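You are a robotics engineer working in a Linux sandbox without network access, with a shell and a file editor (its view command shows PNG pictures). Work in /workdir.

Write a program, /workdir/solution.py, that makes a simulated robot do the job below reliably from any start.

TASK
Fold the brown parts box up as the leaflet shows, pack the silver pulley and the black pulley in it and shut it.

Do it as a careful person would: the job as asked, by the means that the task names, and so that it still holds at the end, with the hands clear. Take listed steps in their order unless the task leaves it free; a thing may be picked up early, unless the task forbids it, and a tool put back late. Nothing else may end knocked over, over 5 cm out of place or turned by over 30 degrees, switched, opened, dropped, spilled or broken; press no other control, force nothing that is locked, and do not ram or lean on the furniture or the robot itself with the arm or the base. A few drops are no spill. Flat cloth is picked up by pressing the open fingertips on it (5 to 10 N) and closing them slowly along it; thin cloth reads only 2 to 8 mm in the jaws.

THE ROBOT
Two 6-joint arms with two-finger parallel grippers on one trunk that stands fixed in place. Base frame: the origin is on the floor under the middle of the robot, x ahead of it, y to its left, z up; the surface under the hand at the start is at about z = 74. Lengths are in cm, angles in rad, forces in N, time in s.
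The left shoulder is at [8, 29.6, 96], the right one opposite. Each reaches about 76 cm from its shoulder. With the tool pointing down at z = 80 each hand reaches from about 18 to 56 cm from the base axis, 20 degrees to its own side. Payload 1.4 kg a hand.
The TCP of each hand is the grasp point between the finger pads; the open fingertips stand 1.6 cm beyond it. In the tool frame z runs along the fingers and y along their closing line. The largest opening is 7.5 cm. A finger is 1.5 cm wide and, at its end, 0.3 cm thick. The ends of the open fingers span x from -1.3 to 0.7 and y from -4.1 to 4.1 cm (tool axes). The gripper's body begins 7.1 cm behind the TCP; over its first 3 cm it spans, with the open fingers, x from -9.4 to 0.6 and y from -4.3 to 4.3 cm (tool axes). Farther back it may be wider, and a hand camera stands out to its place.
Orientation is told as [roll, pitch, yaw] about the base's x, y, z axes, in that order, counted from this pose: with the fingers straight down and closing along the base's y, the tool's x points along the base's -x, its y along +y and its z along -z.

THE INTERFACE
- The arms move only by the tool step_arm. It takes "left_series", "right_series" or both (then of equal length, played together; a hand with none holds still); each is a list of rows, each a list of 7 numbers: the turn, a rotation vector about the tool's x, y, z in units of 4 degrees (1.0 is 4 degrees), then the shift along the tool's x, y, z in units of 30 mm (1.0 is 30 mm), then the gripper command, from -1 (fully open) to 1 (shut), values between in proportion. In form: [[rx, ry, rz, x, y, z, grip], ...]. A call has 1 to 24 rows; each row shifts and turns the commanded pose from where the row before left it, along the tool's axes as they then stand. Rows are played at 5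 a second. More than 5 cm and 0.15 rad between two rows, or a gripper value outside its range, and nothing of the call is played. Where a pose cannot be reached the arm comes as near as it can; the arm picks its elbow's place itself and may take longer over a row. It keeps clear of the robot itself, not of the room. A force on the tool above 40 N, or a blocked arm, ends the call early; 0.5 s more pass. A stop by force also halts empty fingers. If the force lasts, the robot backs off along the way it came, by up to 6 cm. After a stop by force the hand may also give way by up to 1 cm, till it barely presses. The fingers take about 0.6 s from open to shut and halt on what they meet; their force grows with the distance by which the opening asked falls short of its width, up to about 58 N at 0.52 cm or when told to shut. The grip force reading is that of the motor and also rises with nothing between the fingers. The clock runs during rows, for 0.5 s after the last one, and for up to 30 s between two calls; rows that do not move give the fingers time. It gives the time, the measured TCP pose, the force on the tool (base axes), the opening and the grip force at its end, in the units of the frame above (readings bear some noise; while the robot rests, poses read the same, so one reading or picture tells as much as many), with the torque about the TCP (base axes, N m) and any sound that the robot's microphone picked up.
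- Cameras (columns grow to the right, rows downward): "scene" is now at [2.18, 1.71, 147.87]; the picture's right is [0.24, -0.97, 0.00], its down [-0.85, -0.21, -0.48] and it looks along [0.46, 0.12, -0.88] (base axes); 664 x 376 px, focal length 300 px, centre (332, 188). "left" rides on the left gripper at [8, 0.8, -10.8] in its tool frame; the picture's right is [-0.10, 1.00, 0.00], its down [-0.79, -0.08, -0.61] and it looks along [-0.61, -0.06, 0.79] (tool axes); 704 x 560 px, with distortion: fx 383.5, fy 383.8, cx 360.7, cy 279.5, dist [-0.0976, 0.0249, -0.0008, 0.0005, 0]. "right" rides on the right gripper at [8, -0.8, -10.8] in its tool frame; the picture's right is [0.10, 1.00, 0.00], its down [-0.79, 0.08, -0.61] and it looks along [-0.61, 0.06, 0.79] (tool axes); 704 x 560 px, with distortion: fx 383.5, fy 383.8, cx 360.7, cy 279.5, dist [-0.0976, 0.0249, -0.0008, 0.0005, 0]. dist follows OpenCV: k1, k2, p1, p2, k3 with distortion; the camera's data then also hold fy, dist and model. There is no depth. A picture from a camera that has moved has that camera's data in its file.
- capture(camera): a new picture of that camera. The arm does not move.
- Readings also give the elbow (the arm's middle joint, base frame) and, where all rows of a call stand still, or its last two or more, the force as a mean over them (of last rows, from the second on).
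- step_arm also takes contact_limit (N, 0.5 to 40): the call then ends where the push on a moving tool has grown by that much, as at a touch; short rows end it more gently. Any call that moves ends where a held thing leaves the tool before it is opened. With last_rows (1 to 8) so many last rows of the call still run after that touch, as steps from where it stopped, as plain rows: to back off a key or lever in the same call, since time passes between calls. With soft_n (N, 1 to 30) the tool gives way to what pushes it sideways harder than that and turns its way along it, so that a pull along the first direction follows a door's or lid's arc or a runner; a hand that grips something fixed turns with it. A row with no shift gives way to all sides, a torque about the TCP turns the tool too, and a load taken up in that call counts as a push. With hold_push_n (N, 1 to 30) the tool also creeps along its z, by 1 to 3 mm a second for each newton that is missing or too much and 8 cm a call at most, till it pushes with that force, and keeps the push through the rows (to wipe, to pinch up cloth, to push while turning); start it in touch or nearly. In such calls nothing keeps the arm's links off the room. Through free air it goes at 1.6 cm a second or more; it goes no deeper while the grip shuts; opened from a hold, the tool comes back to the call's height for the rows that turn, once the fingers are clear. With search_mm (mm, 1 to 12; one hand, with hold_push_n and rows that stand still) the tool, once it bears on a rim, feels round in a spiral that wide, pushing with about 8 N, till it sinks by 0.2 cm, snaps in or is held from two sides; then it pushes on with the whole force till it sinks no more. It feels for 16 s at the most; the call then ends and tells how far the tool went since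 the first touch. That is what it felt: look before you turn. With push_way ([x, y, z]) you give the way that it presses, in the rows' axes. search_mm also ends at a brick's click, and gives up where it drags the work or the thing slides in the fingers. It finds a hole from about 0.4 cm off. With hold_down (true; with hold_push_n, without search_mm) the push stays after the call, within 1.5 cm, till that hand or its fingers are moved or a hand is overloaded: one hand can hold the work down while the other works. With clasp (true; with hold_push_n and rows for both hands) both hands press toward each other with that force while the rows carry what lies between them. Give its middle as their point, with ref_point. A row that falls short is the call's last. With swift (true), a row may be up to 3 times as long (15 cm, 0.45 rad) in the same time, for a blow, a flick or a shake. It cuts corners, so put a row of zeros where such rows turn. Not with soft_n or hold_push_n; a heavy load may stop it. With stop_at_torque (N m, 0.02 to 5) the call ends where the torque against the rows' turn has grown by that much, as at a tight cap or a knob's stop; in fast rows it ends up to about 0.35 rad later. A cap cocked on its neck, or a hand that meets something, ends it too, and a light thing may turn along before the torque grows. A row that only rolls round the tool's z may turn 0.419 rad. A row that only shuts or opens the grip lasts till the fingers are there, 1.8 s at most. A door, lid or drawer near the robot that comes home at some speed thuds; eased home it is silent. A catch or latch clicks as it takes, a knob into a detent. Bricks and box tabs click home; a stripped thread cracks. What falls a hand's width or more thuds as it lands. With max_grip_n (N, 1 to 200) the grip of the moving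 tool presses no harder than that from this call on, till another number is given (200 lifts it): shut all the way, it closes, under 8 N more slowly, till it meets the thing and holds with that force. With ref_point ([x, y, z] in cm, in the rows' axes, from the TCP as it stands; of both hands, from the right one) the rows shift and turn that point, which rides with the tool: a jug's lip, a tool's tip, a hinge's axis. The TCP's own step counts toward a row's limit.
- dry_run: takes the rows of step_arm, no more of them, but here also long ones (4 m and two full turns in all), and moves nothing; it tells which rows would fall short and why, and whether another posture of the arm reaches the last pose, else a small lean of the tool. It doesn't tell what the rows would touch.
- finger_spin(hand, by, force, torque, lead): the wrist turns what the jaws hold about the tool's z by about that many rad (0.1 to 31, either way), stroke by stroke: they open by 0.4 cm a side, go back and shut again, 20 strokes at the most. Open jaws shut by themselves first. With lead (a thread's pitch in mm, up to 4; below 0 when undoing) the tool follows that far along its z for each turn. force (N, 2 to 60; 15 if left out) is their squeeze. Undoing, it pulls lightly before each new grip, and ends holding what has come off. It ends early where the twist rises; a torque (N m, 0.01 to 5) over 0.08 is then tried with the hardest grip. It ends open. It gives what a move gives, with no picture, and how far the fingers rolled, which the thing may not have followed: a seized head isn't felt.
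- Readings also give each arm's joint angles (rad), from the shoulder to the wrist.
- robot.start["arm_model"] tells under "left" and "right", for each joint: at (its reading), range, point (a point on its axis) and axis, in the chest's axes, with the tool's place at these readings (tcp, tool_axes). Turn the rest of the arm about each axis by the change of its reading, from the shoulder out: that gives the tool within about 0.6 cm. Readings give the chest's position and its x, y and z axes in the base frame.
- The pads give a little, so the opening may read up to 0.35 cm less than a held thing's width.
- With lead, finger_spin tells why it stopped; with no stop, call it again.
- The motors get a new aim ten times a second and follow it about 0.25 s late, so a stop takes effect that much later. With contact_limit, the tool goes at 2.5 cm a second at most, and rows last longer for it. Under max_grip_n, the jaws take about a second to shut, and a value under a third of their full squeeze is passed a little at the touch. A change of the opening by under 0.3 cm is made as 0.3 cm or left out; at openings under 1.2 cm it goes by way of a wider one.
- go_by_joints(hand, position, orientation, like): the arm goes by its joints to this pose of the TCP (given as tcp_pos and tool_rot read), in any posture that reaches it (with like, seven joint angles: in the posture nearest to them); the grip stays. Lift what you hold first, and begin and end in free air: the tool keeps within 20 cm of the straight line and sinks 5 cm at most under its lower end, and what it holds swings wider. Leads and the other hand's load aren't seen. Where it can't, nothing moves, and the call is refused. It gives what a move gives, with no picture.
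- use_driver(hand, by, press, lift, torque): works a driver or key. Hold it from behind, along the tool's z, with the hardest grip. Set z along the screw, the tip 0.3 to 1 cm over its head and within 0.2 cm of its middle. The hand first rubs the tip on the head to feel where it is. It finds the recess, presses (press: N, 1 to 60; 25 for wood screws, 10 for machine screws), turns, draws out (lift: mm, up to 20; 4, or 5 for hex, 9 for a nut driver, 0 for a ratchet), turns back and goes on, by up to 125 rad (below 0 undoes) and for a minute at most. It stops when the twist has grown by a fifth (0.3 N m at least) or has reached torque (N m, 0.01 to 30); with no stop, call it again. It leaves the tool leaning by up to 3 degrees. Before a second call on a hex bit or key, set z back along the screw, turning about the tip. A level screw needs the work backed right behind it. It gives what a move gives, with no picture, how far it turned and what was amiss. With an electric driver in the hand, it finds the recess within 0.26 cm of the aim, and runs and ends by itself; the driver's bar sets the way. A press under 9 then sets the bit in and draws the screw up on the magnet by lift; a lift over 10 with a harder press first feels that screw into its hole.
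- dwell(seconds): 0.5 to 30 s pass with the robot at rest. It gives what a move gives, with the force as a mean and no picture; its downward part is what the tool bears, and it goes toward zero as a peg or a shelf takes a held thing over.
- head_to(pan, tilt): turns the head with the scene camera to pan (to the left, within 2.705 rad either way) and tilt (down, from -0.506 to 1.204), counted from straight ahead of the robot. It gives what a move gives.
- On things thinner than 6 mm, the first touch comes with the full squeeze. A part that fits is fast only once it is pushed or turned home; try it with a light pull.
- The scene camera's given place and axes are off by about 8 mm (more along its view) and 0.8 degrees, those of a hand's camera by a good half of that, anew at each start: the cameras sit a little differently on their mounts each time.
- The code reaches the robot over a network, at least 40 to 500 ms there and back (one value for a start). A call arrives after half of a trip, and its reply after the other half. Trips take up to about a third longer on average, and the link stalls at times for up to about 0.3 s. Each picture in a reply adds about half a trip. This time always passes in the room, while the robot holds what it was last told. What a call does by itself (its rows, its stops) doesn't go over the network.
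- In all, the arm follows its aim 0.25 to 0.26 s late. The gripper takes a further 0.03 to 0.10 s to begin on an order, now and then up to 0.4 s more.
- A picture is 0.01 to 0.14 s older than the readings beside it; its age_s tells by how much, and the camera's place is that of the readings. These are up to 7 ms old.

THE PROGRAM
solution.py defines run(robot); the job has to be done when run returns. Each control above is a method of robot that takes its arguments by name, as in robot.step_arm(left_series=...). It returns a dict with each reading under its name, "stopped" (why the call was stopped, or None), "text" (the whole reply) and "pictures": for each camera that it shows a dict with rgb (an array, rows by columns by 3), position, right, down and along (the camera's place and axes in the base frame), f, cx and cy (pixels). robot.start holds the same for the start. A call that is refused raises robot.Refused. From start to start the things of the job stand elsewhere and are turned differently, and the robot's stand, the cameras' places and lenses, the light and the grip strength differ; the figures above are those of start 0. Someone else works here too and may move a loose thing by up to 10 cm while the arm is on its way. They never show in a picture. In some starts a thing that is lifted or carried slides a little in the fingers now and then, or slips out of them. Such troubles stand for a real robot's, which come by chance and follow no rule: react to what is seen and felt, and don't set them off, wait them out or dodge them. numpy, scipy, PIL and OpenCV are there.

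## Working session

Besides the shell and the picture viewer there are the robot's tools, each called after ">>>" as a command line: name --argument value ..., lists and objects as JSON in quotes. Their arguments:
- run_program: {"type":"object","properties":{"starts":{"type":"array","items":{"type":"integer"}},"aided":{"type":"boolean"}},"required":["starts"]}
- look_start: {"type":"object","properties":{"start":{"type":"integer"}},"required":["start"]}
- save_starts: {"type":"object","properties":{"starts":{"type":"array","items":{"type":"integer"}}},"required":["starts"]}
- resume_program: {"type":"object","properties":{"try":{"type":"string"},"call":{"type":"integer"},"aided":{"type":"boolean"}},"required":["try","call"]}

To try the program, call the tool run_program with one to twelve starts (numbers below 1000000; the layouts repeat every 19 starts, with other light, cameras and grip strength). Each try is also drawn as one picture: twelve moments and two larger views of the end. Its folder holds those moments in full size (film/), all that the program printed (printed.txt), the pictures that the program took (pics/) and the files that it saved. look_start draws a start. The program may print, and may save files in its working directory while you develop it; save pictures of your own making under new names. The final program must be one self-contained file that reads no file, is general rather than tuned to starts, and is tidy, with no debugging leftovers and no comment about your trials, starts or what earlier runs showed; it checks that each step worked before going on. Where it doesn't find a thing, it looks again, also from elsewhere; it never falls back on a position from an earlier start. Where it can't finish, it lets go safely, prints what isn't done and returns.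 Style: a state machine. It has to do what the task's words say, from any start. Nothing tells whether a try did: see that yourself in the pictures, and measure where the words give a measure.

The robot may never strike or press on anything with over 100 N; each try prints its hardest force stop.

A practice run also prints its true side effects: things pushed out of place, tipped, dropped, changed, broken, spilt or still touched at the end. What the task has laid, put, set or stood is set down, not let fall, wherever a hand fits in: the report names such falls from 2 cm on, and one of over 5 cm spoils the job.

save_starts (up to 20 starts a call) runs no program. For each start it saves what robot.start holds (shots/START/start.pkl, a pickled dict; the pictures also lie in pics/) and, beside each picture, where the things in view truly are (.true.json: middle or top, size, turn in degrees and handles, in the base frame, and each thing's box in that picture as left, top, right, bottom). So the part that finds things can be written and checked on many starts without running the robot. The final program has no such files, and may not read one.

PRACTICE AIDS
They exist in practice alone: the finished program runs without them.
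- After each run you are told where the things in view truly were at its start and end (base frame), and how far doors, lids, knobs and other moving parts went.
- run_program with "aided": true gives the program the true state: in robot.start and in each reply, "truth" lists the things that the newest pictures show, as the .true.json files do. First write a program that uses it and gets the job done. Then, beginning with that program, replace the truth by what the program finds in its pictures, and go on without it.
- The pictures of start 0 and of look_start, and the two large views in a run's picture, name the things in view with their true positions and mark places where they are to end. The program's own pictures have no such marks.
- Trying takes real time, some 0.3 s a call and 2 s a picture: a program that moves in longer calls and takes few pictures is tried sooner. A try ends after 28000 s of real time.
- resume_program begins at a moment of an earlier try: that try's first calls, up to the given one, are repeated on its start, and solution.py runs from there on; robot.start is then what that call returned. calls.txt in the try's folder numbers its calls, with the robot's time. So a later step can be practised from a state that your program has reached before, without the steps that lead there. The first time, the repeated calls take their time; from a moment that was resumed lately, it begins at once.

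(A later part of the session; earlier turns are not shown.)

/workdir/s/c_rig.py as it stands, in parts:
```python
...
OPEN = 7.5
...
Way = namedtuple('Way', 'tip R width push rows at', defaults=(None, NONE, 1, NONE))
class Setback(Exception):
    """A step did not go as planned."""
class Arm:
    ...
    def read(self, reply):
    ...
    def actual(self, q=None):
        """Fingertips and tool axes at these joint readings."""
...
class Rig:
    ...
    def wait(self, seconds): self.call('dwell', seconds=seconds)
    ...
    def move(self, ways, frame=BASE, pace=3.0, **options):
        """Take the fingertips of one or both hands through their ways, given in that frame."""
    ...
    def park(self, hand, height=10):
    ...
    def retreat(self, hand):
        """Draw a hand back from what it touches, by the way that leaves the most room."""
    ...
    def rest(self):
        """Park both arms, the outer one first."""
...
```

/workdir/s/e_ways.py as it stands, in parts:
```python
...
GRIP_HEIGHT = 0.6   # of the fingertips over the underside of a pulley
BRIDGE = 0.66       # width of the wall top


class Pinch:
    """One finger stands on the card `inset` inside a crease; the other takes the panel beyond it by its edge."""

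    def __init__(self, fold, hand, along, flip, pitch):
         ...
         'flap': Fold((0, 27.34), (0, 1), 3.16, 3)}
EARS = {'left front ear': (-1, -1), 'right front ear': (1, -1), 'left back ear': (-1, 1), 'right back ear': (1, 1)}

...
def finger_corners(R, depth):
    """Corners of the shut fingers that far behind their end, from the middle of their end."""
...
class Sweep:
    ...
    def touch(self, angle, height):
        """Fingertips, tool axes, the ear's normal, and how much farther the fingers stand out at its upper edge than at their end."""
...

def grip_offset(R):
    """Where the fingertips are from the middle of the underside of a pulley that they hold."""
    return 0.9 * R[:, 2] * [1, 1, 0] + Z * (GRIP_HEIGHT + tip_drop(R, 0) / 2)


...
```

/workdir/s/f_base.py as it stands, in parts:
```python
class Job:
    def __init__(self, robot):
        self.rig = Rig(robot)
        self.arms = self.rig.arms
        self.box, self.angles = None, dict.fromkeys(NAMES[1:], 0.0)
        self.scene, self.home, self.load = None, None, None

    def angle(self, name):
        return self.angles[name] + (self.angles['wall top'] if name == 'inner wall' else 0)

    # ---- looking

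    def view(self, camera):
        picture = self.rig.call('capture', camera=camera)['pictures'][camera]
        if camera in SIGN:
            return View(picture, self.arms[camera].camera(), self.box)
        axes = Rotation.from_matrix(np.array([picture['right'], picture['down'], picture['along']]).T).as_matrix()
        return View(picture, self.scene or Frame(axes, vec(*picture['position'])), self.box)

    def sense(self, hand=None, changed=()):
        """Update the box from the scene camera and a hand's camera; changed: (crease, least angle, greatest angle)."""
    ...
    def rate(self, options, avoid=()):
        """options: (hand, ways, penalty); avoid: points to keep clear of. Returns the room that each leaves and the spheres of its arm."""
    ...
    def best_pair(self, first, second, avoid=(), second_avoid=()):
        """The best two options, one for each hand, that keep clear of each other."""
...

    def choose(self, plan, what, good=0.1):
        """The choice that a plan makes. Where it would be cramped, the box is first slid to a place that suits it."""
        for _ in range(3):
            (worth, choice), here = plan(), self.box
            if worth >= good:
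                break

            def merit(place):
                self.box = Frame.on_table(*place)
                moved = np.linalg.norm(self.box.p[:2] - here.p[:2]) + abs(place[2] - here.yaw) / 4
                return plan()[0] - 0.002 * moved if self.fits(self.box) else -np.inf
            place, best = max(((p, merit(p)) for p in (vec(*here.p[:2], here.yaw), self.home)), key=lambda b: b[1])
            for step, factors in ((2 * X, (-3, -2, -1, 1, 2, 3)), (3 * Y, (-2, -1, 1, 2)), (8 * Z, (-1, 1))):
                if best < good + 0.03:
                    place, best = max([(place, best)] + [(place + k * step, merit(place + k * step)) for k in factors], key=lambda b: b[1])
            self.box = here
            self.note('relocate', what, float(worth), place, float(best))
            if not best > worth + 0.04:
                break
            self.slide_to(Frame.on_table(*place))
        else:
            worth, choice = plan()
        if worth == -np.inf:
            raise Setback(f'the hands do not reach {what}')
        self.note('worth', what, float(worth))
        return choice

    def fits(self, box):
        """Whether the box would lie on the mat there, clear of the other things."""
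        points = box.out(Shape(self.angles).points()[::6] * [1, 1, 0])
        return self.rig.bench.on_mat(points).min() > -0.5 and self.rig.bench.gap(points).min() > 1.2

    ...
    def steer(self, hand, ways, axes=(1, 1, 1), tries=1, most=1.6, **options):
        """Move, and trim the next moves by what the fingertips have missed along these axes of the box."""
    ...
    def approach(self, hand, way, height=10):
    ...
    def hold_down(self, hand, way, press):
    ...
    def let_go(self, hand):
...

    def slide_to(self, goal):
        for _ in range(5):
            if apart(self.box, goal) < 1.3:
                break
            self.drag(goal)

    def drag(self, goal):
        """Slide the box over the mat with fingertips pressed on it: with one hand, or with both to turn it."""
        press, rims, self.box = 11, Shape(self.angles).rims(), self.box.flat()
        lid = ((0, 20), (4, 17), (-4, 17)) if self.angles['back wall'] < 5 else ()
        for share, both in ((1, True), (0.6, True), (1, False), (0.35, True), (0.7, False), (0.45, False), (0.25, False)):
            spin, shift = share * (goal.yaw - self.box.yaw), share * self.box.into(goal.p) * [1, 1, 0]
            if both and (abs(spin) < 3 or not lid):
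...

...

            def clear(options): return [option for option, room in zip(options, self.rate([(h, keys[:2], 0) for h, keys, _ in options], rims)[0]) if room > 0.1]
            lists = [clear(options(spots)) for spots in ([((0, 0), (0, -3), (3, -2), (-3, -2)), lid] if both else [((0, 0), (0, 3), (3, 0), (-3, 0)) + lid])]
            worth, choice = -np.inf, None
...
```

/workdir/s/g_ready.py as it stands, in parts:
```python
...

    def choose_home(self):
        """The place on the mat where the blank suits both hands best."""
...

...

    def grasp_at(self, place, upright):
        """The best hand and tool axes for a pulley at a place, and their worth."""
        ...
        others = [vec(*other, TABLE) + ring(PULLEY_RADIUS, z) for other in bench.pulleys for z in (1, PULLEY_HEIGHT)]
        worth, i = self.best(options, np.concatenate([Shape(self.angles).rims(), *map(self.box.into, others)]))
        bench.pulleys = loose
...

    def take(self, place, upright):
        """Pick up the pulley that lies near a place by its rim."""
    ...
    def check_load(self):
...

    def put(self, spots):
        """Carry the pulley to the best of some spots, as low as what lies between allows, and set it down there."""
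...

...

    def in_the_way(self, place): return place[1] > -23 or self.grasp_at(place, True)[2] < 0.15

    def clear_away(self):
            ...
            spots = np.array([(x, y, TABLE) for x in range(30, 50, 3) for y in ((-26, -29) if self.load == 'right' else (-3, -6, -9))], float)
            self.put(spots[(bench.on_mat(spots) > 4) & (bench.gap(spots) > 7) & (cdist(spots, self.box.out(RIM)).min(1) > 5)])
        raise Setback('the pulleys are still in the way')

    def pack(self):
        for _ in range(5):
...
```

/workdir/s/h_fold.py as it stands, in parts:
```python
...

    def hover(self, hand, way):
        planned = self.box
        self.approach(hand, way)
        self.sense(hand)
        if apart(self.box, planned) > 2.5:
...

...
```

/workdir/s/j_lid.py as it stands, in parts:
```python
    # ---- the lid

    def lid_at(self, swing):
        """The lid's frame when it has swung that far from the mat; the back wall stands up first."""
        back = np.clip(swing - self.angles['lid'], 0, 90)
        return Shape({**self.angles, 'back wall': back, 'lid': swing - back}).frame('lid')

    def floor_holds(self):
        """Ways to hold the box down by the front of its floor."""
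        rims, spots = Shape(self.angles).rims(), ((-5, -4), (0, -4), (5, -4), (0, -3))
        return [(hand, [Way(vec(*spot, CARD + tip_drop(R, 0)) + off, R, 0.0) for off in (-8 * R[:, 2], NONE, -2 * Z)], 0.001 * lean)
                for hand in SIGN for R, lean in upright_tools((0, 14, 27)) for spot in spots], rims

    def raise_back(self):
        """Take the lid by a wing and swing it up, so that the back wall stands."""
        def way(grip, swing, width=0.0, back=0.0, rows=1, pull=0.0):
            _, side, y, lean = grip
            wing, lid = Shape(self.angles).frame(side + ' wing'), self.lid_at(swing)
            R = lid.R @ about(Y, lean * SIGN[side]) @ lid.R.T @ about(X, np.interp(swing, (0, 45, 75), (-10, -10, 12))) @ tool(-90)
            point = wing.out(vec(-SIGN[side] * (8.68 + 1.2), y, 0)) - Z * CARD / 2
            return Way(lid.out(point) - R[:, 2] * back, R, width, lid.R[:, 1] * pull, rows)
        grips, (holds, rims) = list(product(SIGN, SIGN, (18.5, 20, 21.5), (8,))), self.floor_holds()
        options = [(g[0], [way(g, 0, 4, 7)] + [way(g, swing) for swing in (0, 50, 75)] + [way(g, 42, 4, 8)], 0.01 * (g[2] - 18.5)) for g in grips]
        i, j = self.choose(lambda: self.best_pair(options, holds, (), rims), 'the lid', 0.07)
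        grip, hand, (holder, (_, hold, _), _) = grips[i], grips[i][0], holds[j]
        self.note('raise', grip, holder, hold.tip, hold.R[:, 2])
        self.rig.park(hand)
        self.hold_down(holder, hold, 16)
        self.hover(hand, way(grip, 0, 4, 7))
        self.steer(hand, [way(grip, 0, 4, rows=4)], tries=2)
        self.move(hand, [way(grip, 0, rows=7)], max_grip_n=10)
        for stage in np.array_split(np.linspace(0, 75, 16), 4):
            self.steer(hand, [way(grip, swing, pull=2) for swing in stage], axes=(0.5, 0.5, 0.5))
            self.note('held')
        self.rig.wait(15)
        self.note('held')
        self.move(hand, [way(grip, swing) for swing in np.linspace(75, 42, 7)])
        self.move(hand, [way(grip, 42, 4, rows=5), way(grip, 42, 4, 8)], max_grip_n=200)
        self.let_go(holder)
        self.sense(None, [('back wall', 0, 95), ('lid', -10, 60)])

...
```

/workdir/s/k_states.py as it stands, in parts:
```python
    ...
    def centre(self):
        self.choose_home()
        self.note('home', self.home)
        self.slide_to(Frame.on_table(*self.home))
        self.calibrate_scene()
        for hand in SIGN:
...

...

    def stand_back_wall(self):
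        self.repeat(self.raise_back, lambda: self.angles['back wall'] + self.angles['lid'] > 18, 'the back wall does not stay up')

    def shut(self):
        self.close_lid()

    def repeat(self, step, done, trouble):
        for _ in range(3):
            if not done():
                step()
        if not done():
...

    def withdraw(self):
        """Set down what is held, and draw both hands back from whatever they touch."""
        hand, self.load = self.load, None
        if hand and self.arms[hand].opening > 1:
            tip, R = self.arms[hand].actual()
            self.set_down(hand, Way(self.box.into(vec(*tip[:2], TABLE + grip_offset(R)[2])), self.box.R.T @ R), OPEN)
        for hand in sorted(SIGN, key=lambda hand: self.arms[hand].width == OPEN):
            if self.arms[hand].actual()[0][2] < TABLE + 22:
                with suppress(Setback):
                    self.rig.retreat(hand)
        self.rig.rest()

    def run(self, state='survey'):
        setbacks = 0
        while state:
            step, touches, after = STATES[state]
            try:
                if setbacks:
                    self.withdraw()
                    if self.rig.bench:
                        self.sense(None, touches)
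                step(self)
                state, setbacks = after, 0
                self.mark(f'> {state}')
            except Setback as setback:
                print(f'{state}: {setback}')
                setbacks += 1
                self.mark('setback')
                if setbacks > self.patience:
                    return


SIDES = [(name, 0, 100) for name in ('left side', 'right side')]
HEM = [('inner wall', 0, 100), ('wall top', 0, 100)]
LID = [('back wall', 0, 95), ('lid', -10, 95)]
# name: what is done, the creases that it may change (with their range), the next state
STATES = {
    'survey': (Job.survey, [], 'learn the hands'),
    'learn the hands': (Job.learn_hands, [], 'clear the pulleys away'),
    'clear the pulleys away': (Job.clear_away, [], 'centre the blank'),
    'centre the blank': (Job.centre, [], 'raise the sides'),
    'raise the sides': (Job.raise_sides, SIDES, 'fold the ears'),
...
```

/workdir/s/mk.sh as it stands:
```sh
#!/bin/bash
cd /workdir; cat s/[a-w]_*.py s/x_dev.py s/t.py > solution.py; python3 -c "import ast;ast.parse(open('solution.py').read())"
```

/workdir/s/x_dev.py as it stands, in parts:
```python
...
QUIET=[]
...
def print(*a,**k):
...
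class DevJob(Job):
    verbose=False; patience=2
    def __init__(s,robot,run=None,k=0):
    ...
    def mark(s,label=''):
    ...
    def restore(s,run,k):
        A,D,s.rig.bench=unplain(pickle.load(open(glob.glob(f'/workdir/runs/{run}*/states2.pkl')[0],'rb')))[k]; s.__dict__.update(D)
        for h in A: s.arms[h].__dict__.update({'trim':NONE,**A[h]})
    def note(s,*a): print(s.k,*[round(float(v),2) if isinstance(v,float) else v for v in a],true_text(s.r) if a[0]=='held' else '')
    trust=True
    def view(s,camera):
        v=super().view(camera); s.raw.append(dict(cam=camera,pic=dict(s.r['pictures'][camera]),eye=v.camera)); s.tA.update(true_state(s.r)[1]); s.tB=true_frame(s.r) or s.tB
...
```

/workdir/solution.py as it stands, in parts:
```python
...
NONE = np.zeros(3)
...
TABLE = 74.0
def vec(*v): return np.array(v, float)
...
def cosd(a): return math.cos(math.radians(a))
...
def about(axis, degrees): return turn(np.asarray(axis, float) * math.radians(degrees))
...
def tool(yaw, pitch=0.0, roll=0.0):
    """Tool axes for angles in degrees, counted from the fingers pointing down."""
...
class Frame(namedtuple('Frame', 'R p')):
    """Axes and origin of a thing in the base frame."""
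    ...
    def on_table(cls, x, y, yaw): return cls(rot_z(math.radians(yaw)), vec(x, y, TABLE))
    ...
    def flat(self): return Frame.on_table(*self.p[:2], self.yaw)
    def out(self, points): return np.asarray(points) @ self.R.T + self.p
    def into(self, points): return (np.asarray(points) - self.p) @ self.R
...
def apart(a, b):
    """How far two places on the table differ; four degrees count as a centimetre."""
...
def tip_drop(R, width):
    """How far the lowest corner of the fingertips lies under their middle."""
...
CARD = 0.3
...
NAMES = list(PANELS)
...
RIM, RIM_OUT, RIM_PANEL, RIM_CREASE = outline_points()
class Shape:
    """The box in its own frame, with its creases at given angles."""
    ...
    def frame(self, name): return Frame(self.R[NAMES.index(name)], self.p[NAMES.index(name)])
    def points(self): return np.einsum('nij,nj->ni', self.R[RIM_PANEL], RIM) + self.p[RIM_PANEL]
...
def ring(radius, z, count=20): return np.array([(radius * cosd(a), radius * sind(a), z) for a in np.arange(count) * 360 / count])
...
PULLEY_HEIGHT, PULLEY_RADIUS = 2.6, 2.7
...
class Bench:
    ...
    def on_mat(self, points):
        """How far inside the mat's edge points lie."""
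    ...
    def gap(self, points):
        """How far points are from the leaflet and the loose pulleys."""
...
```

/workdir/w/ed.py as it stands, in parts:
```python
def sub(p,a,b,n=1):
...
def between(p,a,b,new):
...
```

```bash
cd /workdir; cp -r s s_bak156; cat > w/e.py <<'EOF'
exec(open('/workdir/w/ed.py').read())
sub('e_ways.py', "def grip_offset(R):", '''def lid_frame(swing, crease):
    """The lid's frame when it has swung that far from the mat. Its own crease stays as it is till the back wall stands."""
    back = np.clip(swing - crease, 0, 90)
    return Shape({**FLAT, 'back wall': back, 'lid': swing - back}).frame('lid')


class Pusher(namedtuple('Pusher', 'hand yaw slant x crease')):
    """Shut fingertips behind the box."""

    def on_lid(self, swing, off=0.0):
        R, lid = about(X, -np.interp(swing, (80, 125), (self.slant, 45))) @ tool(self.yaw), lid_frame(swing, self.crease)
        reach = (np.r_[finger_corners(R, 0), finger_corners(R, 3)] @ lid.R[:, 2]).max()
        return Way(lid.out(vec(self.x, np.interp(swing, (25, 100, HANDOVER), (24, 25, 17.5)), -CARD / 2 - reach - off)), R, 0.0)

    def on_wall(self, x, off=NONE, push=0.0, rows=1):
        R = about(X, -25) @ tool(self.yaw)
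        return Way(vec(x, 8.16 + CARD / 2 - finger_corners(R, 0)[:, 1].min(), 2.4) + off, R, 0.0, -Y * push, rows)


class Guide(namedtuple('Guide', 'hand yaw pitch x')):
    """Open fingers, the rear one on the lid and the front one before the flap."""
    LEAN = 16

    def way(self, swing, ahead=0.0, lift=0.0, roll=LEAN, pull=0.0, press=0.0, rows=1):
        lid, Q, R = lid_frame(swing, 0), about(X, 180 + roll), tool(self.yaw, self.pitch)
        rear = vec(self.x, 27.5 - OPEN / cosd(self.LEAN) + ahead, -CARD / 2 - tip_drop(R, 0))
        return Way(lid.out(rear - Q @ Y * OPEN / 2) + Z * lift, lid.R @ Q @ R, OPEN, lid.R @ vec(0, -pull, press), rows)


def grip_offset(R):''')
sub('e_ways.py', "BRIDGE = 0.66       # width of the wall top\n", """BRIDGE = 0.66       # width of the wall top
HANDOVER = 153      # the lid's swing at which one hand takes it over from the other
SEATS = [(-3.7, 1.5, CARD), (3.7, 1.5, CARD)]       # of the pulleys in the box
FLAT = dict.fromkeys(NAMES[1:], 0.0)
PATIENCE = 5        # setbacks in one state
""")
open('/workdir/s/j_lid.py','w').write('''    # ---- the lid

    def swing(self): return self.angles['back wall'] + self.angles['lid']

    def raise_back(self):
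        """Take the lid by a wing and swing it up, so that the back wall stands; the other hand holds the floor down."""
        def way(grip, swing, width=0.0, back=0.0, rows=1, pull=0.0):
            _, side, y = grip
            wing, lid = Shape(self.angles).frame(side + ' wing'), lid_frame(swing, self.angles['lid'])
            R = lid.R @ about(Y, 8 * SIGN[side]) @ lid.R.T @ about(X, np.interp(swing, (0, 45, 75), (-10, -10, 12))) @ tool(-90)
            point = wing.out(vec(-SIGN[side] * (8.68 + 1.2), y, 0)) - Z * CARD / 2
            return Way(lid.out(point) - R[:, 2] * back, R, width, lid.R[:, 1] * pull, rows)
        now, grips, rims = max(0, self.swing()), list(product(SIGN, SIGN, (18.5, 20, 21.5))), self.obstacles()
        options = [(g[0], [way(g, now, 4, 7)] + [way(g, swing) for swing in (now, 50, 75)] + [way(g, 42, 4, 8)], 0.01 * (g[2] - 18.5)) for g in grips]
        holds = [(hand, [Way(vec(x, y, CARD + tip_drop(R, 0)) + off, R, 0.0) for off in (-8 * R[:, 2], NONE, -2 * Z)], 0.001 * lean + 0.015 * (1 - y))
                 for hand in SIGN for R, lean in upright_tools() for x in (-4.5, 0, 4.5) for y in (-3, -1, 1)]
        i, j = self.choose(lambda: self.best_pair(options, holds, (), rims), 'the lid', 0)
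        grip, hand, (holder, (_, hold, _), _) = grips[i], grips[i][0], holds[j]
        self.note('raise', grip, holder, hold.tip, hold.R[:, 2])
        self.rig.park(hand)
        self.hold_down(holder, hold, 22)
        self.hover(hand, way(grip, now, 4, 7))
        self.steer(hand, [way(grip, now, 4, rows=4)], tries=2)
        self.move(hand, [way(grip, now, rows=7)], max_grip_n=10)
        for stage in np.array_split(np.linspace(now, 75, 16), 4):
            self.steer(hand, [way(grip, swing, pull=2) for swing in stage], axes=(0.5, 0.5, 0.5))
            self.note('held')
        self.rig.wait(15)
        self.move(hand, [way(grip, swing) for swing in np.linspace(75, 42, 7)])
        self.move(hand, [way(grip, 42, 4, rows=5), way(grip, 42, 4, 8)], max_grip_n=200)
        self.let_go(holder)
        self.rig.rest()
        self.sense(None, [('back wall', 0, 95), ('lid', -10, 20)])

    def plan_closing(self):
        pushers = [Pusher(*choice, self.angles['lid']) for choice in product(SIGN, range(-120, 121, 30), (45, 55), (-6, -3, 0, 3, 6))]
        guides = [Guide(*choice) for choice in product(SIGN, (0, 180), (-20, -10, 0, 10), (-3, 0, 3))]
        alone = [(p.hand, [p.on_lid(self.swing(), 2), p.on_lid(75), p.on_lid(110)], 0) for p in pushers]
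        pushing = [(p.hand, [p.on_lid(HANDOVER), p.on_wall(0)], 0.003 * (55 - p.slant) + 0.0003 * abs(p.yaw)) for p in pushers]
        guiding = [(g.hand, [g.way(HANDOVER, 3, 5), g.way(HANDOVER, 3), g.way(172), g.way(180, roll=-4)], 0.002 * abs(g.pitch)) for g in guides]

        def plan():
            cramped = 0.22 - self.worth(self.rate(alone)[0], 0)
            return self.best_pair([(hand, ways, penalty + more) for (hand, ways, penalty), more in zip(pushing, cramped)], guiding)
        i, j = self.choose(plan, 'the lid', -0.12)
        return pushers[i], guides[j]

    def push_lid(self, pusher):
        hand, now = pusher.hand, min(self.swing(), 140)
        start = pusher.on_lid(now, 2)
        behind = start.tip + Y * (4 * cosd(now) + 2)
        self.hover(hand, start._replace(tip=behind + Z * 6), 22)
        self.steer(hand, [start._replace(tip=behind), start], max_grip_n=200)
        for stage in np.array_split(np.linspace(now, HANDOVER, 28), 7):
            self.steer(hand, [pusher.on_lid(swing) for swing in stage], axes=(0.5, 0.5, 0.5))
            self.note('held')
        self.angles.update({'back wall': 90, 'lid': HANDOVER - 90})

    def close_lid(self):
        """One hand pushes the lid over from behind and then backs the box. The other takes the lid over, bends the flap
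        in with its front finger and leads it down behind the front wall, where its spring keeps the lid shut."""
        pusher, guide = self.plan_closing()
        backer, hand, x = pusher.hand, guide.hand, guide.x
        self.note('close', pusher, guide)
        self.rig.park(hand)
        self.push_lid(pusher)
        self.approach(hand, guide.way(HANDOVER, 3, 5), 18)
        self.mark('hover')
        self.steer(hand, [guide.way(HANDOVER + 2, 3, rows=5)], tries=2, max_grip_n=200)
        self.move(backer, [pusher.on_lid(HANDOVER, 2), pusher.on_wall(x, vec(0, 2, 5))])
        self.steer(backer, [pusher.on_wall(x, Y * 1.2, rows=4), pusher.on_wall(x, Y * 0.3, rows=3)])
        self.mark('backed')
        for ahead, pull in ((2, 0), (1.3, 2), (0.6, 4), (0, 6), (0, 7)):
            self.rig.move({backer: [pusher.on_wall(x, push=pull, rows=3)], hand: [guide.way(HANDOVER + 4, ahead, pull=pull, rows=3)]}, self.box)
        self.note('held')
        for swing in np.linspace(HANDOVER + 6, 172, 6):
            self.steer(hand, [guide.way(swing, pull=7, rows=2)], axes=Z)
        self.mark('tucked')
        self.rig.move({backer: [pusher.on_wall(x, push=1, rows=4)], hand: [guide.way(173, 1.0, roll=14, rows=4)]}, self.box)
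        self.note('held')
        for swing, ahead, roll, press in ((173, 1.8, 9, 0), (174, 2, 2, 0), (177, 2, -4, 2), (180, 2, -6, 6), (180, 2, -6, 14)):
            self.steer(hand, [guide.way(swing, ahead, roll=roll, press=press, rows=4)], axes=Y)
        self.move(backer, [pusher.on_wall(x, Y * 1.5, rows=3), pusher.on_wall(x, vec(0, 4, 9))])
        self.rig.wait(15)
        self.mark('pressed')
        self.let_go(hand)
        self.rig.rest()
        self.angles.update({'lid': 88, 'flap': 90})
        self.sense(None, LID)

''')
sub('h_fold.py', """    def hover(self, hand, way):
        planned = self.box
        self.approach(hand, way)
""", """    def hover(self, hand, way, height=10):
        planned = self.box
        self.approach(hand, way, height)
""")
sub('f_base.py', "self.box, self.angles = None, dict.fromkeys(NAMES[1:], 0.0)\n        self.scene, self.home, self.load = None, None, None\n",
 "self.box, self.angles = None, dict(FLAT)\n        self.scene, self.home, self.load, self.seats = None, None, None, []\n")
sub('f_base.py', "    # ---- looking\n", '''    def obstacles(self):
        """Points along the raised edges of the box and round the pulleys in it."""
        return np.concatenate([Shape(self.angles).rims()] + [seat + ring(PULLEY_RADIUS, z) for seat in self.seats for z in (1, PULLEY_HEIGHT)])

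    # ---- looking
''')
between('f_base.py', "    def choose(self, plan, what, good=0.1):", "    def fits(self, box):", '''    def choose(self, plan, what, good=0.1):
        """The choice that a plan makes. Where it would be cramped, the box is first slid to a place that suits it."""
        (worth, choice), here = plan(), self.box
        if worth < good:
            best, place = worth + 0.04, None
            for self.box in self.places(here):
                merit = plan()[0] - 0.003 * apart(self.box, here)
                if merit > best:
                    best, place = merit, self.box
                if best > good + 0.03:
                    break
            self.box = here
            self.note('relocate', what, float(worth), place and (place.p[:2], place.yaw), float(best))
            if place:
                self.slide_to(place)
                worth, choice = plan()
        if worth == -np.inf:
            raise Setback(f'the hands do not reach {what}')
        self.note('worth', what, float(worth))
        return choice

    def places(self, here):
        """Places within reach of both hands where the box fits, the nearest to home first."""
        places = [self.home]
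        for y, yaw in product((2, 8, 14), (-16, -8, 0, 8, 16) if self.lid_is_flat() else (here.yaw,)):
            places += [place for x in np.arange(44, 31, -0.5) for place in [Frame.on_table(x, y, yaw)] if self.fits(place)][::6]
        return sorted(filter(self.fits, places), key=lambda place: apart(place, self.home))

    def lid_is_flat(self): return self.angles['back wall'] + self.angles['lid'] < 10

''')
between('f_base.py', "    def slide_to(self, goal):", "    def drag(self, goal):", '''    def slide_to(self, goal):
        for _ in range(5):
            if not self.lid_is_flat():
                goal = Frame(self.box.R, goal.p)
            before = apart(self.box, goal)
            if before < 1.2:
                break
            self.drag(goal)
            if abs(apart(self.box, goal) - before) < 0.3:
                break

''')
sub('f_base.py', "press, rims, self.box = 11, Shape(self.angles).rims(), self.box.flat()", "press, rims, self.box = 11, self.obstacles(), self.box.flat()")
sub('f_base.py', "if self.angles['back wall'] < 5 else ()", "if self.lid_is_flat() else ()")
sub('f_base.py', "[((0, 0), (0, 3), (3, 0), (-3, 0)) + lid]", "[((0, 0), (0, 3), (0, -4.5), (3, 0), (-3, 0)) + lid]")
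between('g_ready.py', "    def choose_home(self):", "    def grasp_at(self", '''    def best_place(self, y):
        """The place on the mat near that line where the box suits both hands best."""
        places = [Frame.on_table(x, y + dy, yaw) for x in np.arange(32, 46, 0.5) for dy in (0, -3, 3) for yaw in range(-12, 13, 3)]
        places.sort(key=lambda place: abs(place.p[0] - 40) + abs(place.p[1] - y) / 2 + abs(place.yaw) / 4)
        return next(filter(self.fits, places), self.box)

    # ---- the pulleys

    def spot_pulleys(self, view=None):
        """Note where the pulleys lie that have not been set down in the box."""
        if view is None:
            self.rig.rest()
        places = self.rig.bench.spot_pulleys(view or self.view('scene'), self.arms.values())
        self.note('pulleys', places)
        if len(places) < 2:
            raise Setback('a pulley is not in sight')

        def near(place, seat): return np.linalg.norm(place - self.box.out(seat)[:2]) < 3
        self.seats = [seat for seat in self.seats if any(near(place, seat) for place in places)]
        self.rig.bench.pulleys = [place for place in places if not any(near(place, seat) for seat in self.seats)]

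''')
sub('g_ready.py', "np.concatenate([Shape(self.angles).rims(), *map(self.box.into, others)])", "np.concatenate([self.obstacles(), *map(self.box.into, others)])")
between('g_ready.py', "    def put(self, spots):", "    def in_the_way(self", '''    def carry(self, spots):
        """Carry the pulley over the best of some spots, as low as what lies between allows. Returns the way to set it down."""
        hand, arm = self.load, self.arms[self.load]
        (tip, R), wide = arm.goal, arm.opening + 1.4
        tops = np.r_[self.box.out(Shape(self.angles).points()), [vec(*place, TABLE + PULLEY_HEIGHT) for place in self.rig.bench.pulleys + [(0, 0)]]]
        options = []
        for spot, spin in product(spots, range(-120, 121, 15)):
            end, shares = spot + grip_offset(about(Z, spin) @ R), np.linspace(0, 1, 7)
            line = tip + np.outer(shares, end - tip)
            near = cdist(line[:, :2], tops[:, :2]) < 6 + np.linalg.norm(line[1] - line[0])
            line[:, 2] = np.clip(np.where(near, tops[:, 2] + 0.5, TABLE).max(1), TABLE, TABLE + 4.7) + 1.2 + grip_offset(R)[2]
            track = [*zip(line, shares), (end + Z * 8, 1), (end, 1)]
            options.append((hand, [Way(self.box.into(p), self.box.R.T @ about(Z, t * spin) @ R, wide) for p, t in track], 0.0002 * abs(spin)))
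        worth, i = self.best(options, self.obstacles())
        self.note('put', float(worth), options[i][1][-1].tip)
        if worth == -np.inf:
            raise Setback('the hand does not reach a place for the pulley')
        *track, above, down = [way._replace(width=None) for way in options[i][1]]
        for stage in (track[:1], track[1:3], track[3:5], track[5:]):
            self.steer(hand, [way._replace(rows=3) for way in stage], axes=Z)
            self.check_load()
        self.steer(hand, track[-1:], tries=2)
        return down

    def set_down(self, way):
        hand, arm = self.load, self.arms[self.load]
        self.steer(hand, [way._replace(tip=way.tip + Z * 0.8, rows=5)])
        self.move(hand, [way._replace(push=-Z * 6, rows=5), way._replace(push=-Z * 2, rows=3)])
        self.check_load()
        arm.width, self.load = arm.opening, None
        self.move(hand, [way._replace(width=arm.width + 1.4, rows=4), way._replace(tip=way.tip + Z * 8, rows=6)], max_grip_n=200)

''')
sub('g_ready.py', "self.put(spots[(bench.on_mat(spots) > 4) & (bench.gap(spots) > 7) & (cdist(spots, self.box.out(RIM)).min(1) > 5)])", "self.set_down(self.carry(spots[(bench.on_mat(spots) > 4) & (bench.gap(spots) > 7) & (cdist(spots, self.box.out(RIM)).min(1) > 5)]))")
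s=open('/workdir/s/g_ready.py').read(); s=s[:s.index("    def pack(self):")]+'''    def seat_pulley(self):
        """Set the pulley in the hand down on a free seat in the box."""
        for _ in range(3):
            planned, free = self.box, [seat for seat in SEATS if seat not in self.seats]
            way = self.carry(planned.out(free))
            self.sense()
            if apart(self.box, planned) < 1.5:
                self.set_down(way)
                return self.seats.append(min(free, key=lambda seat: np.linalg.norm(way.tip - seat)))
        raise Setback('the box does not stay in place')

    def pack(self):
        """A pulley that has slipped into the box is picked up and set down like any other."""
        for _ in range(4):
            self.spot_pulleys()
            if not self.rig.bench.pulleys:
                return
            self.sense()
            if apart(self.box, Frame(self.box.R, self.home.p)) > 4:
                self.slide_to(self.home)
            self.take(min(self.rig.bench.pulleys, key=lambda place: np.linalg.norm(place - self.box.p[:2])), True)
            self.seat_pulley()
        raise Setback('the pulleys are not both in the box')

'''
open('/workdir/s/g_ready.py','w').write(s)
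sub('k_states.py', """        self.choose_home()
        self.note('home', self.home)
        self.slide_to(Frame.on_table(*self.home))
""", """        self.home = self.best_place(8)
        self.note('home', self.home.p, self.home.yaw, self.rig.bench.leaflet.p, self.rig.bench.leaflet.yaw)
        self.slide_to(self.home)
""")
between('k_states.py', "    def stand_back_wall(self):", "    def repeat(self", '''    def stand_back_wall(self):
        if self.lid_is_flat():
            self.home = self.best_place(3)
            self.slide_to(self.home)
        self.repeat(self.raise_back, lambda: self.swing() > 18, 'the back wall does not stay up')

    def shut(self):
        self.repeat(self.close_lid, lambda: self.swing() > 168, 'the lid does not stay shut')

''')
between('k_states.py', "    def withdraw(self):", "SIDES = [", '''    def withdraw(self):
        """Set down what is held, and draw both hands back from whatever they touch."""
        with suppress(Setback):
            if self.load:
                self.check_load()
                tip, R = self.arms[self.load].actual()
                self.set_down(Way(self.box.into(vec(*tip[:2], TABLE + grip_offset(R)[2])), self.box.R.T @ R))
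        self.load = None
        for hand in sorted(SIGN, key=lambda hand: self.arms[hand].width == OPEN):
            if self.arms[hand].actual()[0][2] < TABLE + 22:
                with suppress(Setback):
                    self.rig.retreat(hand)
        self.rig.rest()

    def run(self, state='survey'):
        setbacks = 0
        while state and setbacks <= PATIENCE:
            step, touches, after = STATES[state]
            try:
                if setbacks:
                    self.withdraw()
                    if self.rig.bench:
                        self.sense(None, touches)
                step(self)
                state, setbacks = after, 0
                self.mark(f'> {state}')
            except Setback as setback:
                print(f'{state}: {setback}')
                setbacks += 1
                self.mark('setback')
        with suppress(Setback):
            self.withdraw()
        print('not done: ' + ', '.join(list(STATES)[list(STATES).index(state):]) if state else 'the pulleys are packed and the box is shut')


''')
sub('e_ways.py', "EARS = {'left front ear': (-1, -1), 'right front ear': (1, -1), 'left back ear': (-1, 1), 'right back ear': (1, 1)}", "EARS = {'right front ear': (1, -1), 'right back ear': (1, 1), 'left back ear': (-1, 1), 'left front ear': (-1, -1)}")
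sub('x_dev.py', "        for h in A: s.arms[h]", "        if s.home is not None and not isinstance(s.home,Frame): s.home=Frame.on_table(*s.home)\n        for h in A: s.arms[h]")
sub('x_dev.py', "    trust=True\n", "    trust=False\n")
sub('x_dev.py', "verbose=False; patience=2", "verbose=False")
EOF
python3 w/e.py; cat > s/t.py <<'EOF'
PATIENCE=2
def run(robot):
    j=DevJob(robot,'156_start7',789)
    QUIET[:]=['LS','RS','LFE','RFE','LBE','RBE','WT','IW','FW']
    j.run('raise the back wall')
EOF
sh s/mk.sh; python3 -m pyflakes solution.py 2>/dev/null | head; sed -n 130,243p s/c_rig.py
```

```text
                arm.goal, arm.push, arm.width = (tip, R), push, width
        self.play(tracks, **options)

    def play(self, tracks, **options):
        """Send lists of commanded poses and openings as rows."""
        count = max(map(len, tracks.values()))
        queue = [{hand: track[min(i, len(track) - 1)] for hand, track in tracks.items()} for i in range(count)]
        while queue:
            series, sources = {hand: [] for hand in queue[0]}, []
            for i, targets in enumerate(queue):
                while len(sources) < 24 and (not sources or sources[-1] != (i, True)):
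                    sources.append((i, all([self.add_row(series[hand], self.arms[hand], *targets[hand]) for hand in series])))
            reply = self.call('step_arm', **{hand + '_series': rows for hand, rows in series.items()}, **options)
            if 'left the tool' in reply['text']:
                # A panel has sprung from between the fingers, which makes both arms forget what they were told.
                row = int(reply['text'].split('stopped in row ')[1].split()[0]) if 'stopped in row ' in reply['text'] else len(sources)
                targets, *queue = queue[sources[row - 1][0]:]
                for hand, arm in self.arms.items():
                    if hand in targets or arm.push.any():
                        self.tell(hand, *targets.get(hand, arm.aim)[:2])
                    else:
                        arm.stand_still()
            elif reply['stopped'] or 'short by' in reply['text'] or 'out of reach' in reply['text']:
                for arm in self.arms.values():
                    arm.stand_still()
                raise Setback(f'the move was cut short ({reply["stopped"] or "out of reach"})')
            else:
                queue = queue[sources[-1][0] + sources[-1][1]:]

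    @staticmethod
    def add_row(rows, arm, tcp, R, width):
        """Append the longest row toward a pose and tell whether it gets there."""
        shift, spin = arm.aim[1].T @ (tcp - arm.aim[0]), rotvec(arm.aim[1].T @ R)
        share = 1 / max(1, np.linalg.norm(shift) / 4.5, np.linalg.norm(spin) / 0.14)
        grip = np.clip(1 - 2 * width / OPEN, -1, 1)
        rows.append([float(v) for v in (*spin * share / math.radians(4), *shift * share / 3, grip)])
        arm.aim = arm.aim[0] + arm.aim[1] @ shift * share, arm.aim[1] @ turn(spin * share)
        return share == 1

    def tell(self, hand, tcp, R):
        """Give an arm its pose outright, so that the pose which the next rows count from is known."""
        self.call('go_by_joints', hand=hand, position=tcp.tolist(), orientation=Rotation.from_matrix(R @ DOWN).as_euler('xyz').tolist())
        self.arms[hand].aim, self.arms[hand].in_step = (tcp, R), True

    def get_in_step(self, hand):
        arm = self.arms[hand]
        q = np.clip(arm.q - vec(0, 0.06, 0, 0, 0, 0), LOWEST + 0.08, HIGHEST - 0.08)
        self.tell(hand, *forward(hand, q)[:2])
        arm.goal, arm.push = arm.actual(q), NONE

    def route(self, hand, start, end, height):
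        """Joint readings from one posture to another, arched up to that height over the table."""
        arm = self.arms[hand]
        (tip0, _), (tip1, _) = arm.actual(start), arm.actual(end)
        length = np.linalg.norm(tip1 - tip0) + 10 * np.abs(end - start)[3:].max()
        n, route = max(2, math.ceil(max(length / 2.6, np.abs(end - start).max() / 0.09))), []
        for t in np.arange(1, n + 1) / n:
            q = start + t * (end - start)
            tip = arm.actual(q)[0]
            least = min(max(TABLE + height, min(tip0[2], tip1[2])), tip0[2] + 1.5 * t * length, tip1[2] + 1.5 * (1 - t) * length)
            q[1] -= max(0, least - tip[2]) / np.linalg.norm((tip - shoulder(hand))[:2])
            route.append(np.clip(q, LOWEST + 0.02, HIGHEST - 0.02))
        return route

    def resting(self, hand): return vec(-0.45, -0.1, 1.75, 1.25, math.pi / 2, 0)

    def travel(self, hand, tip, R, width=None, frame=BASE, height=10):
        """Go through free air to a pose, by way of the resting posture where the direct way is tight."""
        self.travel_to_posture(hand, self.arms[hand].posture(frame.out(tip), frame.R @ R)[0], width, height)

    def travel_to_posture(self, hand, end, width=None, height=10):
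        arm, other = self.arms[hand], self.arms[OTHER[hand]]
        if not arm.in_step:
            self.get_in_step(hand)
        start, rest = arm.posture(*arm.goal)[0], self.resting(hand)
        beside = inverse(other.hand, *other.aim)[2]

        def ease(route):
            room, spheres = self.room(hand, *map(np.array, zip(*map(arm.actual, route))))
            return min(room.min(), rooms_between(spheres, beside[None])[0], 0.1) - 0.0002 * len(route)

        def backed_off(q):
            tip, R = arm.actual(q)
            return [arm.posture(tip + offset, R)[0] for offset in (vec(0, 10 * SIGN[hand], 2), vec(-6, 8 * SIGN[hand], 2), vec(7, 8 * SIGN[hand], 2), 6 * Z)]
        route = self.route(hand, start, end, height)
        if ease(route) < 0.08:
            tucked = [np.r_[q[0], rest[1:4], q[4:]] for q in (start, end)]
            vias = [[q] for q in backed_off(start) + backed_off(end)] + [tucked, [tucked[0], rest, tucked[1]]]
            route = max([route] + [sum((self.route(hand, a, b, height) for a, b in zip([start] + via, via + [end])), []) for via in vias], key=ease)
        arm.width = arm.width if width is None else width
        arm.goal, arm.push, arm.trim = arm.actual(end), NONE, NONE
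        self.play({hand: [(*forward(hand, q)[:2], arm.width) for q in route]})

    def park(self, hand, height=10):
        arm = self.arms[hand]
        if np.abs(arm.q - self.resting(hand)).max() > 0.1:
            self.travel_to_posture(hand, self.resting(hand), max(arm.width, 1.5), height)

    def retreat(self, hand):
        """Draw a hand back from what it touches, by the way that leaves the most room."""
        arm, other = self.arms[hand], self.arms[OTHER[hand]]
        tip, R = arm.actual()

        def ease(back):
            room, spheres = self.room(hand, tip + np.outer((0.3, 0.6, 1), back), np.array([R] * 3))
            return min(room.min(), rooms_between(spheres, other.spheres[None])[0], 0.06) + 0.002 * (back[2] - back @ R[:, 2]) - 0.002 * np.linalg.norm(back)
        back = max([7 * unit(way + 0.6 * aside) for way in (Z, -R[:, 2]) for aside in (NONE, X, -X, Y, -Y)], key=ease)
        arm.trim, width = NONE, min(OPEN, arm.opening + 1.5 * (arm.opening > 0.2))
        self.move({hand: [Way(tip, R, width, rows=5), Way(tip + back, R, rows=6)]}, max_grip_n=200)

    def rest(self):
        """Park both arms, the outer one first."""
        for hand in sorted(SIGN, key=lambda hand: -SIGN[hand] * self.arms[hand].reading[0][1]):
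            self.park(hand)
```

>>> resume_program --try "156_start7" --call 789 --aided true

```text
start 7: the program ran to its end; ended at 2256 s after 130 calls; force stops 0; side effects: none; picture: runs/157_start7/film.png
truly, at the start (base frame, cm): brown parts box middle [42.1, 16.7, 74.1], turned 5.0 degrees; silver pulley middle [63.1, -7.9, 75.3], turned -171.0 degrees; brown parts box inside top [42.1, 16.8, 74.3], turned 5.0 degrees; black pulley middle [42.4, -9.2, 75.3], turned -85.0 degrees; brown parts box left back ear middle [30.3, 25.7, 74.1], turned to 0.0 degrees (shut 90.0, open 0.0); brown parts box left side middle [31.1, 15.7, 74.1], turned to 0.0 degrees (shut 90.0, open 0.0); brown parts box back wall middle [41.3, 26.8, 74.1], turned to -0.0 degrees (shut 90.0, open 0.0); brown parts box left lid wing middle [30.3, 35.7, 74.1], turned to 0.0 degrees (shut 90.0, open 0.0); brown parts box lid middle [40.5, 36.3, 74.1], turned to 0.0 degrees (shut 90.0, open 0.0); brown parts box left front ear middle [32.0, 5.5, 74.1], turned to 0.0 degrees (shut 90.0, open 0.0); brown parts box front wall middle [43.0, 6.6, 74.1], turned to -0.0 degrees (shut 90.0, open 0.0); brown parts box right back ear middle [52.3, 27.6, 74.1], turned to 0.0 degrees (shut 90.0, open 0.0); brown parts box wall top middle [43.2, 4.3, 74.1], turned to 0.0 degrees (shut 90.0, open 0.0); brown parts box right side middle [53.2, 17.6, 74.1], turned to 0.0 degrees (shut 90.0, open 0.0); brown parts box inner wall middle [43.4, 2.1, 74.1], turned to 0.0 degrees (shut 90.0, open 0.0); brown parts box right lid wing middle [50.6, 37.4, 74.1], turned to 0.0 degrees (shut 90.0, open 0.0)
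truly, at the end (base frame, cm): brown parts box inside top [40.6, 3.8, 74.3], turned -1.0 degrees; brown parts box back wall middle [40.7, 11.9, 76.1], turned to 87.0 degrees (shut 90.0, open 0.0); brown parts box wall top middle [40.4, -4.2, 78.1], turned to 79.4 degrees (shut 90.0, open 0.0)
truly, parts that move: brown parts box left back ear turns from 90 (shut) to 0 (open) degrees: 0 at the start, 0 to 88.2 on the way, 88.2 at the end; brown parts box left side turns from 90 (shut) to 0 (open) degrees: 0 at the start, 0 to 89.6 on the way, 89.6 at the end; brown parts box back wall turns from 90 (shut) to 0 (open) degrees: -0 at the start, -0.1 to 90.7 on the way, 87 at the end; brown parts box left lid wing turns from 90 (shut) to 0 (open) degrees: 0 at the start, 0 to 162.4 on the way, 96.3 at the end; brown parts box lid turns from 90 (shut) to 0 (open) degrees: 0 at the start, -2.7 to 95.5 on the way, 95.5 at the end; brown parts box left front ear turns from 90 (shut) to 0 (open) degrees: 0 at the start, 0 to 0 on the way, 0 at the end; brown parts box front wall turns from 90 (shut) to 0 (open) degrees: -0 at the start, -0 to -0 on the way, -0 at the end; brown parts box right back ear turns from 90 (shut) to 0 (open) degrees: 0 at the start, 0 to 88.4 on the way, 88.4 at the end
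```

```bash
cd /workdir; W=130 w/lg 157 | cut -c1-130
```

```text
== /workdir/runs/157_start7
789 drag 1 True 0.2 {'right': array([-3. , -2. ,  0.6]), 'left': array([ 0. , 20. ,  0.3])} 
MARK 804 dragged t=2019 LW=98 RW=98 FL=56 B(40.6,4.0,74.2,1.0,0)
804 raise ('left', 'right', 18.5) right [-4.5   1.    0.57] [ 0.32  0.32 -0.89] 
  see 810 left [-0.17 -1.05 -0.18] 405/0.46 446/0.43 BAD RW 93 true 98 BAD FL 51 true 56 BAD RFE 84 true 90 BAD WT 72 true 79 BAD 
814 held BW=9 LID=-3 LW=98 RW=98 FL=56 B(40.6,4.0,74.1,1.0,0)
815 held BW=24 LW=98 RW=96 FL=56 B(40.6,4.1,74.4,1.0,2)
816 held BW=46 LW=98 RW=95 FL=56 B(40.6,4.0,74.6,1.0,3)
817 held BW=63 LW=97 RW=93 FL=56 B(40.8,3.5,74.7,-2.0,3)
  see 824 None [-0.15 -1.04  0.  ] 709/0.64 BW=26 LID=1 BAD FL 48 true 56 BAD RW 90 true 98
MARK 824 > pack the pulleys t=2079 BW=27 LW=97 RW=98 FL=56 B(40.6,3.7,74.1,-1.0,0)
825 pulleys [array([ 48.5, -25.5]), array([ 36. , -25.5])] 
  see 826 None [-0.18 -1.06  0.  ] 711/0.64 BAD FL 48 true 56 BAD RW 91 true 98
826 grasp right [ 36.  -25.5] [-0.  1.  0.] 0.22 
834 gripped 4.92 40.5 
834 put 0.21 [-3.7  1.5  0.9] 
  see 841 None [-0.08 -1.05  0.  ] 582/0.60 BAD RS 84 true 90 BAD RFE 83 true 90 BAD RW 90 true 98 BAD FL 48 true 56 BAD WT 70 tru
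847 pulleys [array([ 48.5, -25.5]), array([36.5,  3.5])] 
  see 848 None [-0.18 -1.06  0.  ] 713/0.64 BAD FL 47 true 56 BAD RW 90 true 98
848 grasp right [ 48.5 -25.5] [-0.  1.  0.] 0.22 
pack the pulleys: the pulley has moved
MARK 853 setback t=2129 BW=27 LW=97 RW=98 FL=56 B(40.6,3.7,74.1,-1.0,0)
  see 856 None [-0.18 -1.06  0.  ] 716/0.64 BAD FL 47 true 56 BAD RW 91 true 98
857 pulleys [array([ 50.5, -18. ]), array([36.5,  4. ])] 
  see 858 None [-0.19 -1.06  0.  ] 716/0.64 BAD FL 47 true 56 BAD RW 91 true 98
858 grasp right [ 50.5 -18. ] [-0.26  0.97  0.  ] 0.22 
867 gripped 5.31 41.0 
867 put 0.19 [3.7 1.5 0.9] 
  see 874 None [-0.09 -1.06  0.  ] 630/0.61 BAD RS 83 true 90 BAD RFE 83 true 90 BAD RW 91 true 98 BAD FL 47 true 56 BAD WT 67 tru
880 pulleys [array([45. ,  3.5]), array([36.5,  3.5])] 
MARK 880 > shut the lid t=2177 BW=27 LW=97 RW=98 FL=56 B(40.6,3.7,74.1,-1.0,0)
880 close Pusher(hand='left', yaw=0, slant=55, x=6, crease=np.float64(1.0312495003983535)) Guide(hand='right', yaw=0, pitch=-20, x
  see 883 left [ 0.1  -0.91 -0.07] 44/0.05 713/0.58 BAD FL 47 true 56 BAD RW 91 true 98 BAD RS 83 true 90 BAD WT 66 true 79 BAD IW
885 held BW=38 LW=97 RW=98 FL=56 B(40.6,3.7,74.1,-1.0,0)
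886 held BW=53 LID=5 LW=97 RW=98 FL=56 B(40.6,3.7,74.1,-1.0,0)
887 held BW=69 LID=8 LW=97 RW=98 FL=56 B(40.6,3.7,74.1,-1.0,0)
888 held BW=88 LID=9 LW=97 RW=98 FL=56 B(40.6,3.7,74.1,-1.0,0)
889 held BW=91 LID=21 LW=97 RW=98 FL=56 B(40.6,3.7,74.1,-1.0,0)
890 held BW=91 LID=39 LW=97 RW=98 FL=56 B(40.6,3.7,74.1,-1.0,0)
891 held BW=91 LID=55 LW=97 RW=98 FL=56 B(40.6,3.7,74.1,-1.0,0)
MARK 892 hover t=2200 BW=91 LID=56 LW=97 RW=98 FL=56 B(40.6,3.7,74.1,-1.0,0)
MARK 896 backed t=2206 BW=91 LID=63 LW=97 RW=98 FL=56 B(40.6,3.7,74.1,-1.0,0)
901 held BW=84 LID=74 LW=97 RW=98 FL=100 B(40.6,3.7,74.1,-1.0,0)
MARK 907 tucked t=2218 BW=86 LID=87 LW=96 RW=97 FL=103 B(40.6,3.7,74.1,-1.0,0)
908 held BW=86 LID=86 LW=96 RW=97 FL=89 B(40.6,3.7,74.1,-1.0,0)
MARK 915 pressed t=2245 BW=87 LID=96 LW=96 RW=97 FL=84 B(40.6,3.7,74.1,-1.0,0)
  see 919 None [-0.41 -0.8   0.  ] 370/0.88 BW=88 LID=92
MARK 919 > None t=2256 BW=87 BNone
the pulleys are packed and the box is shut
```

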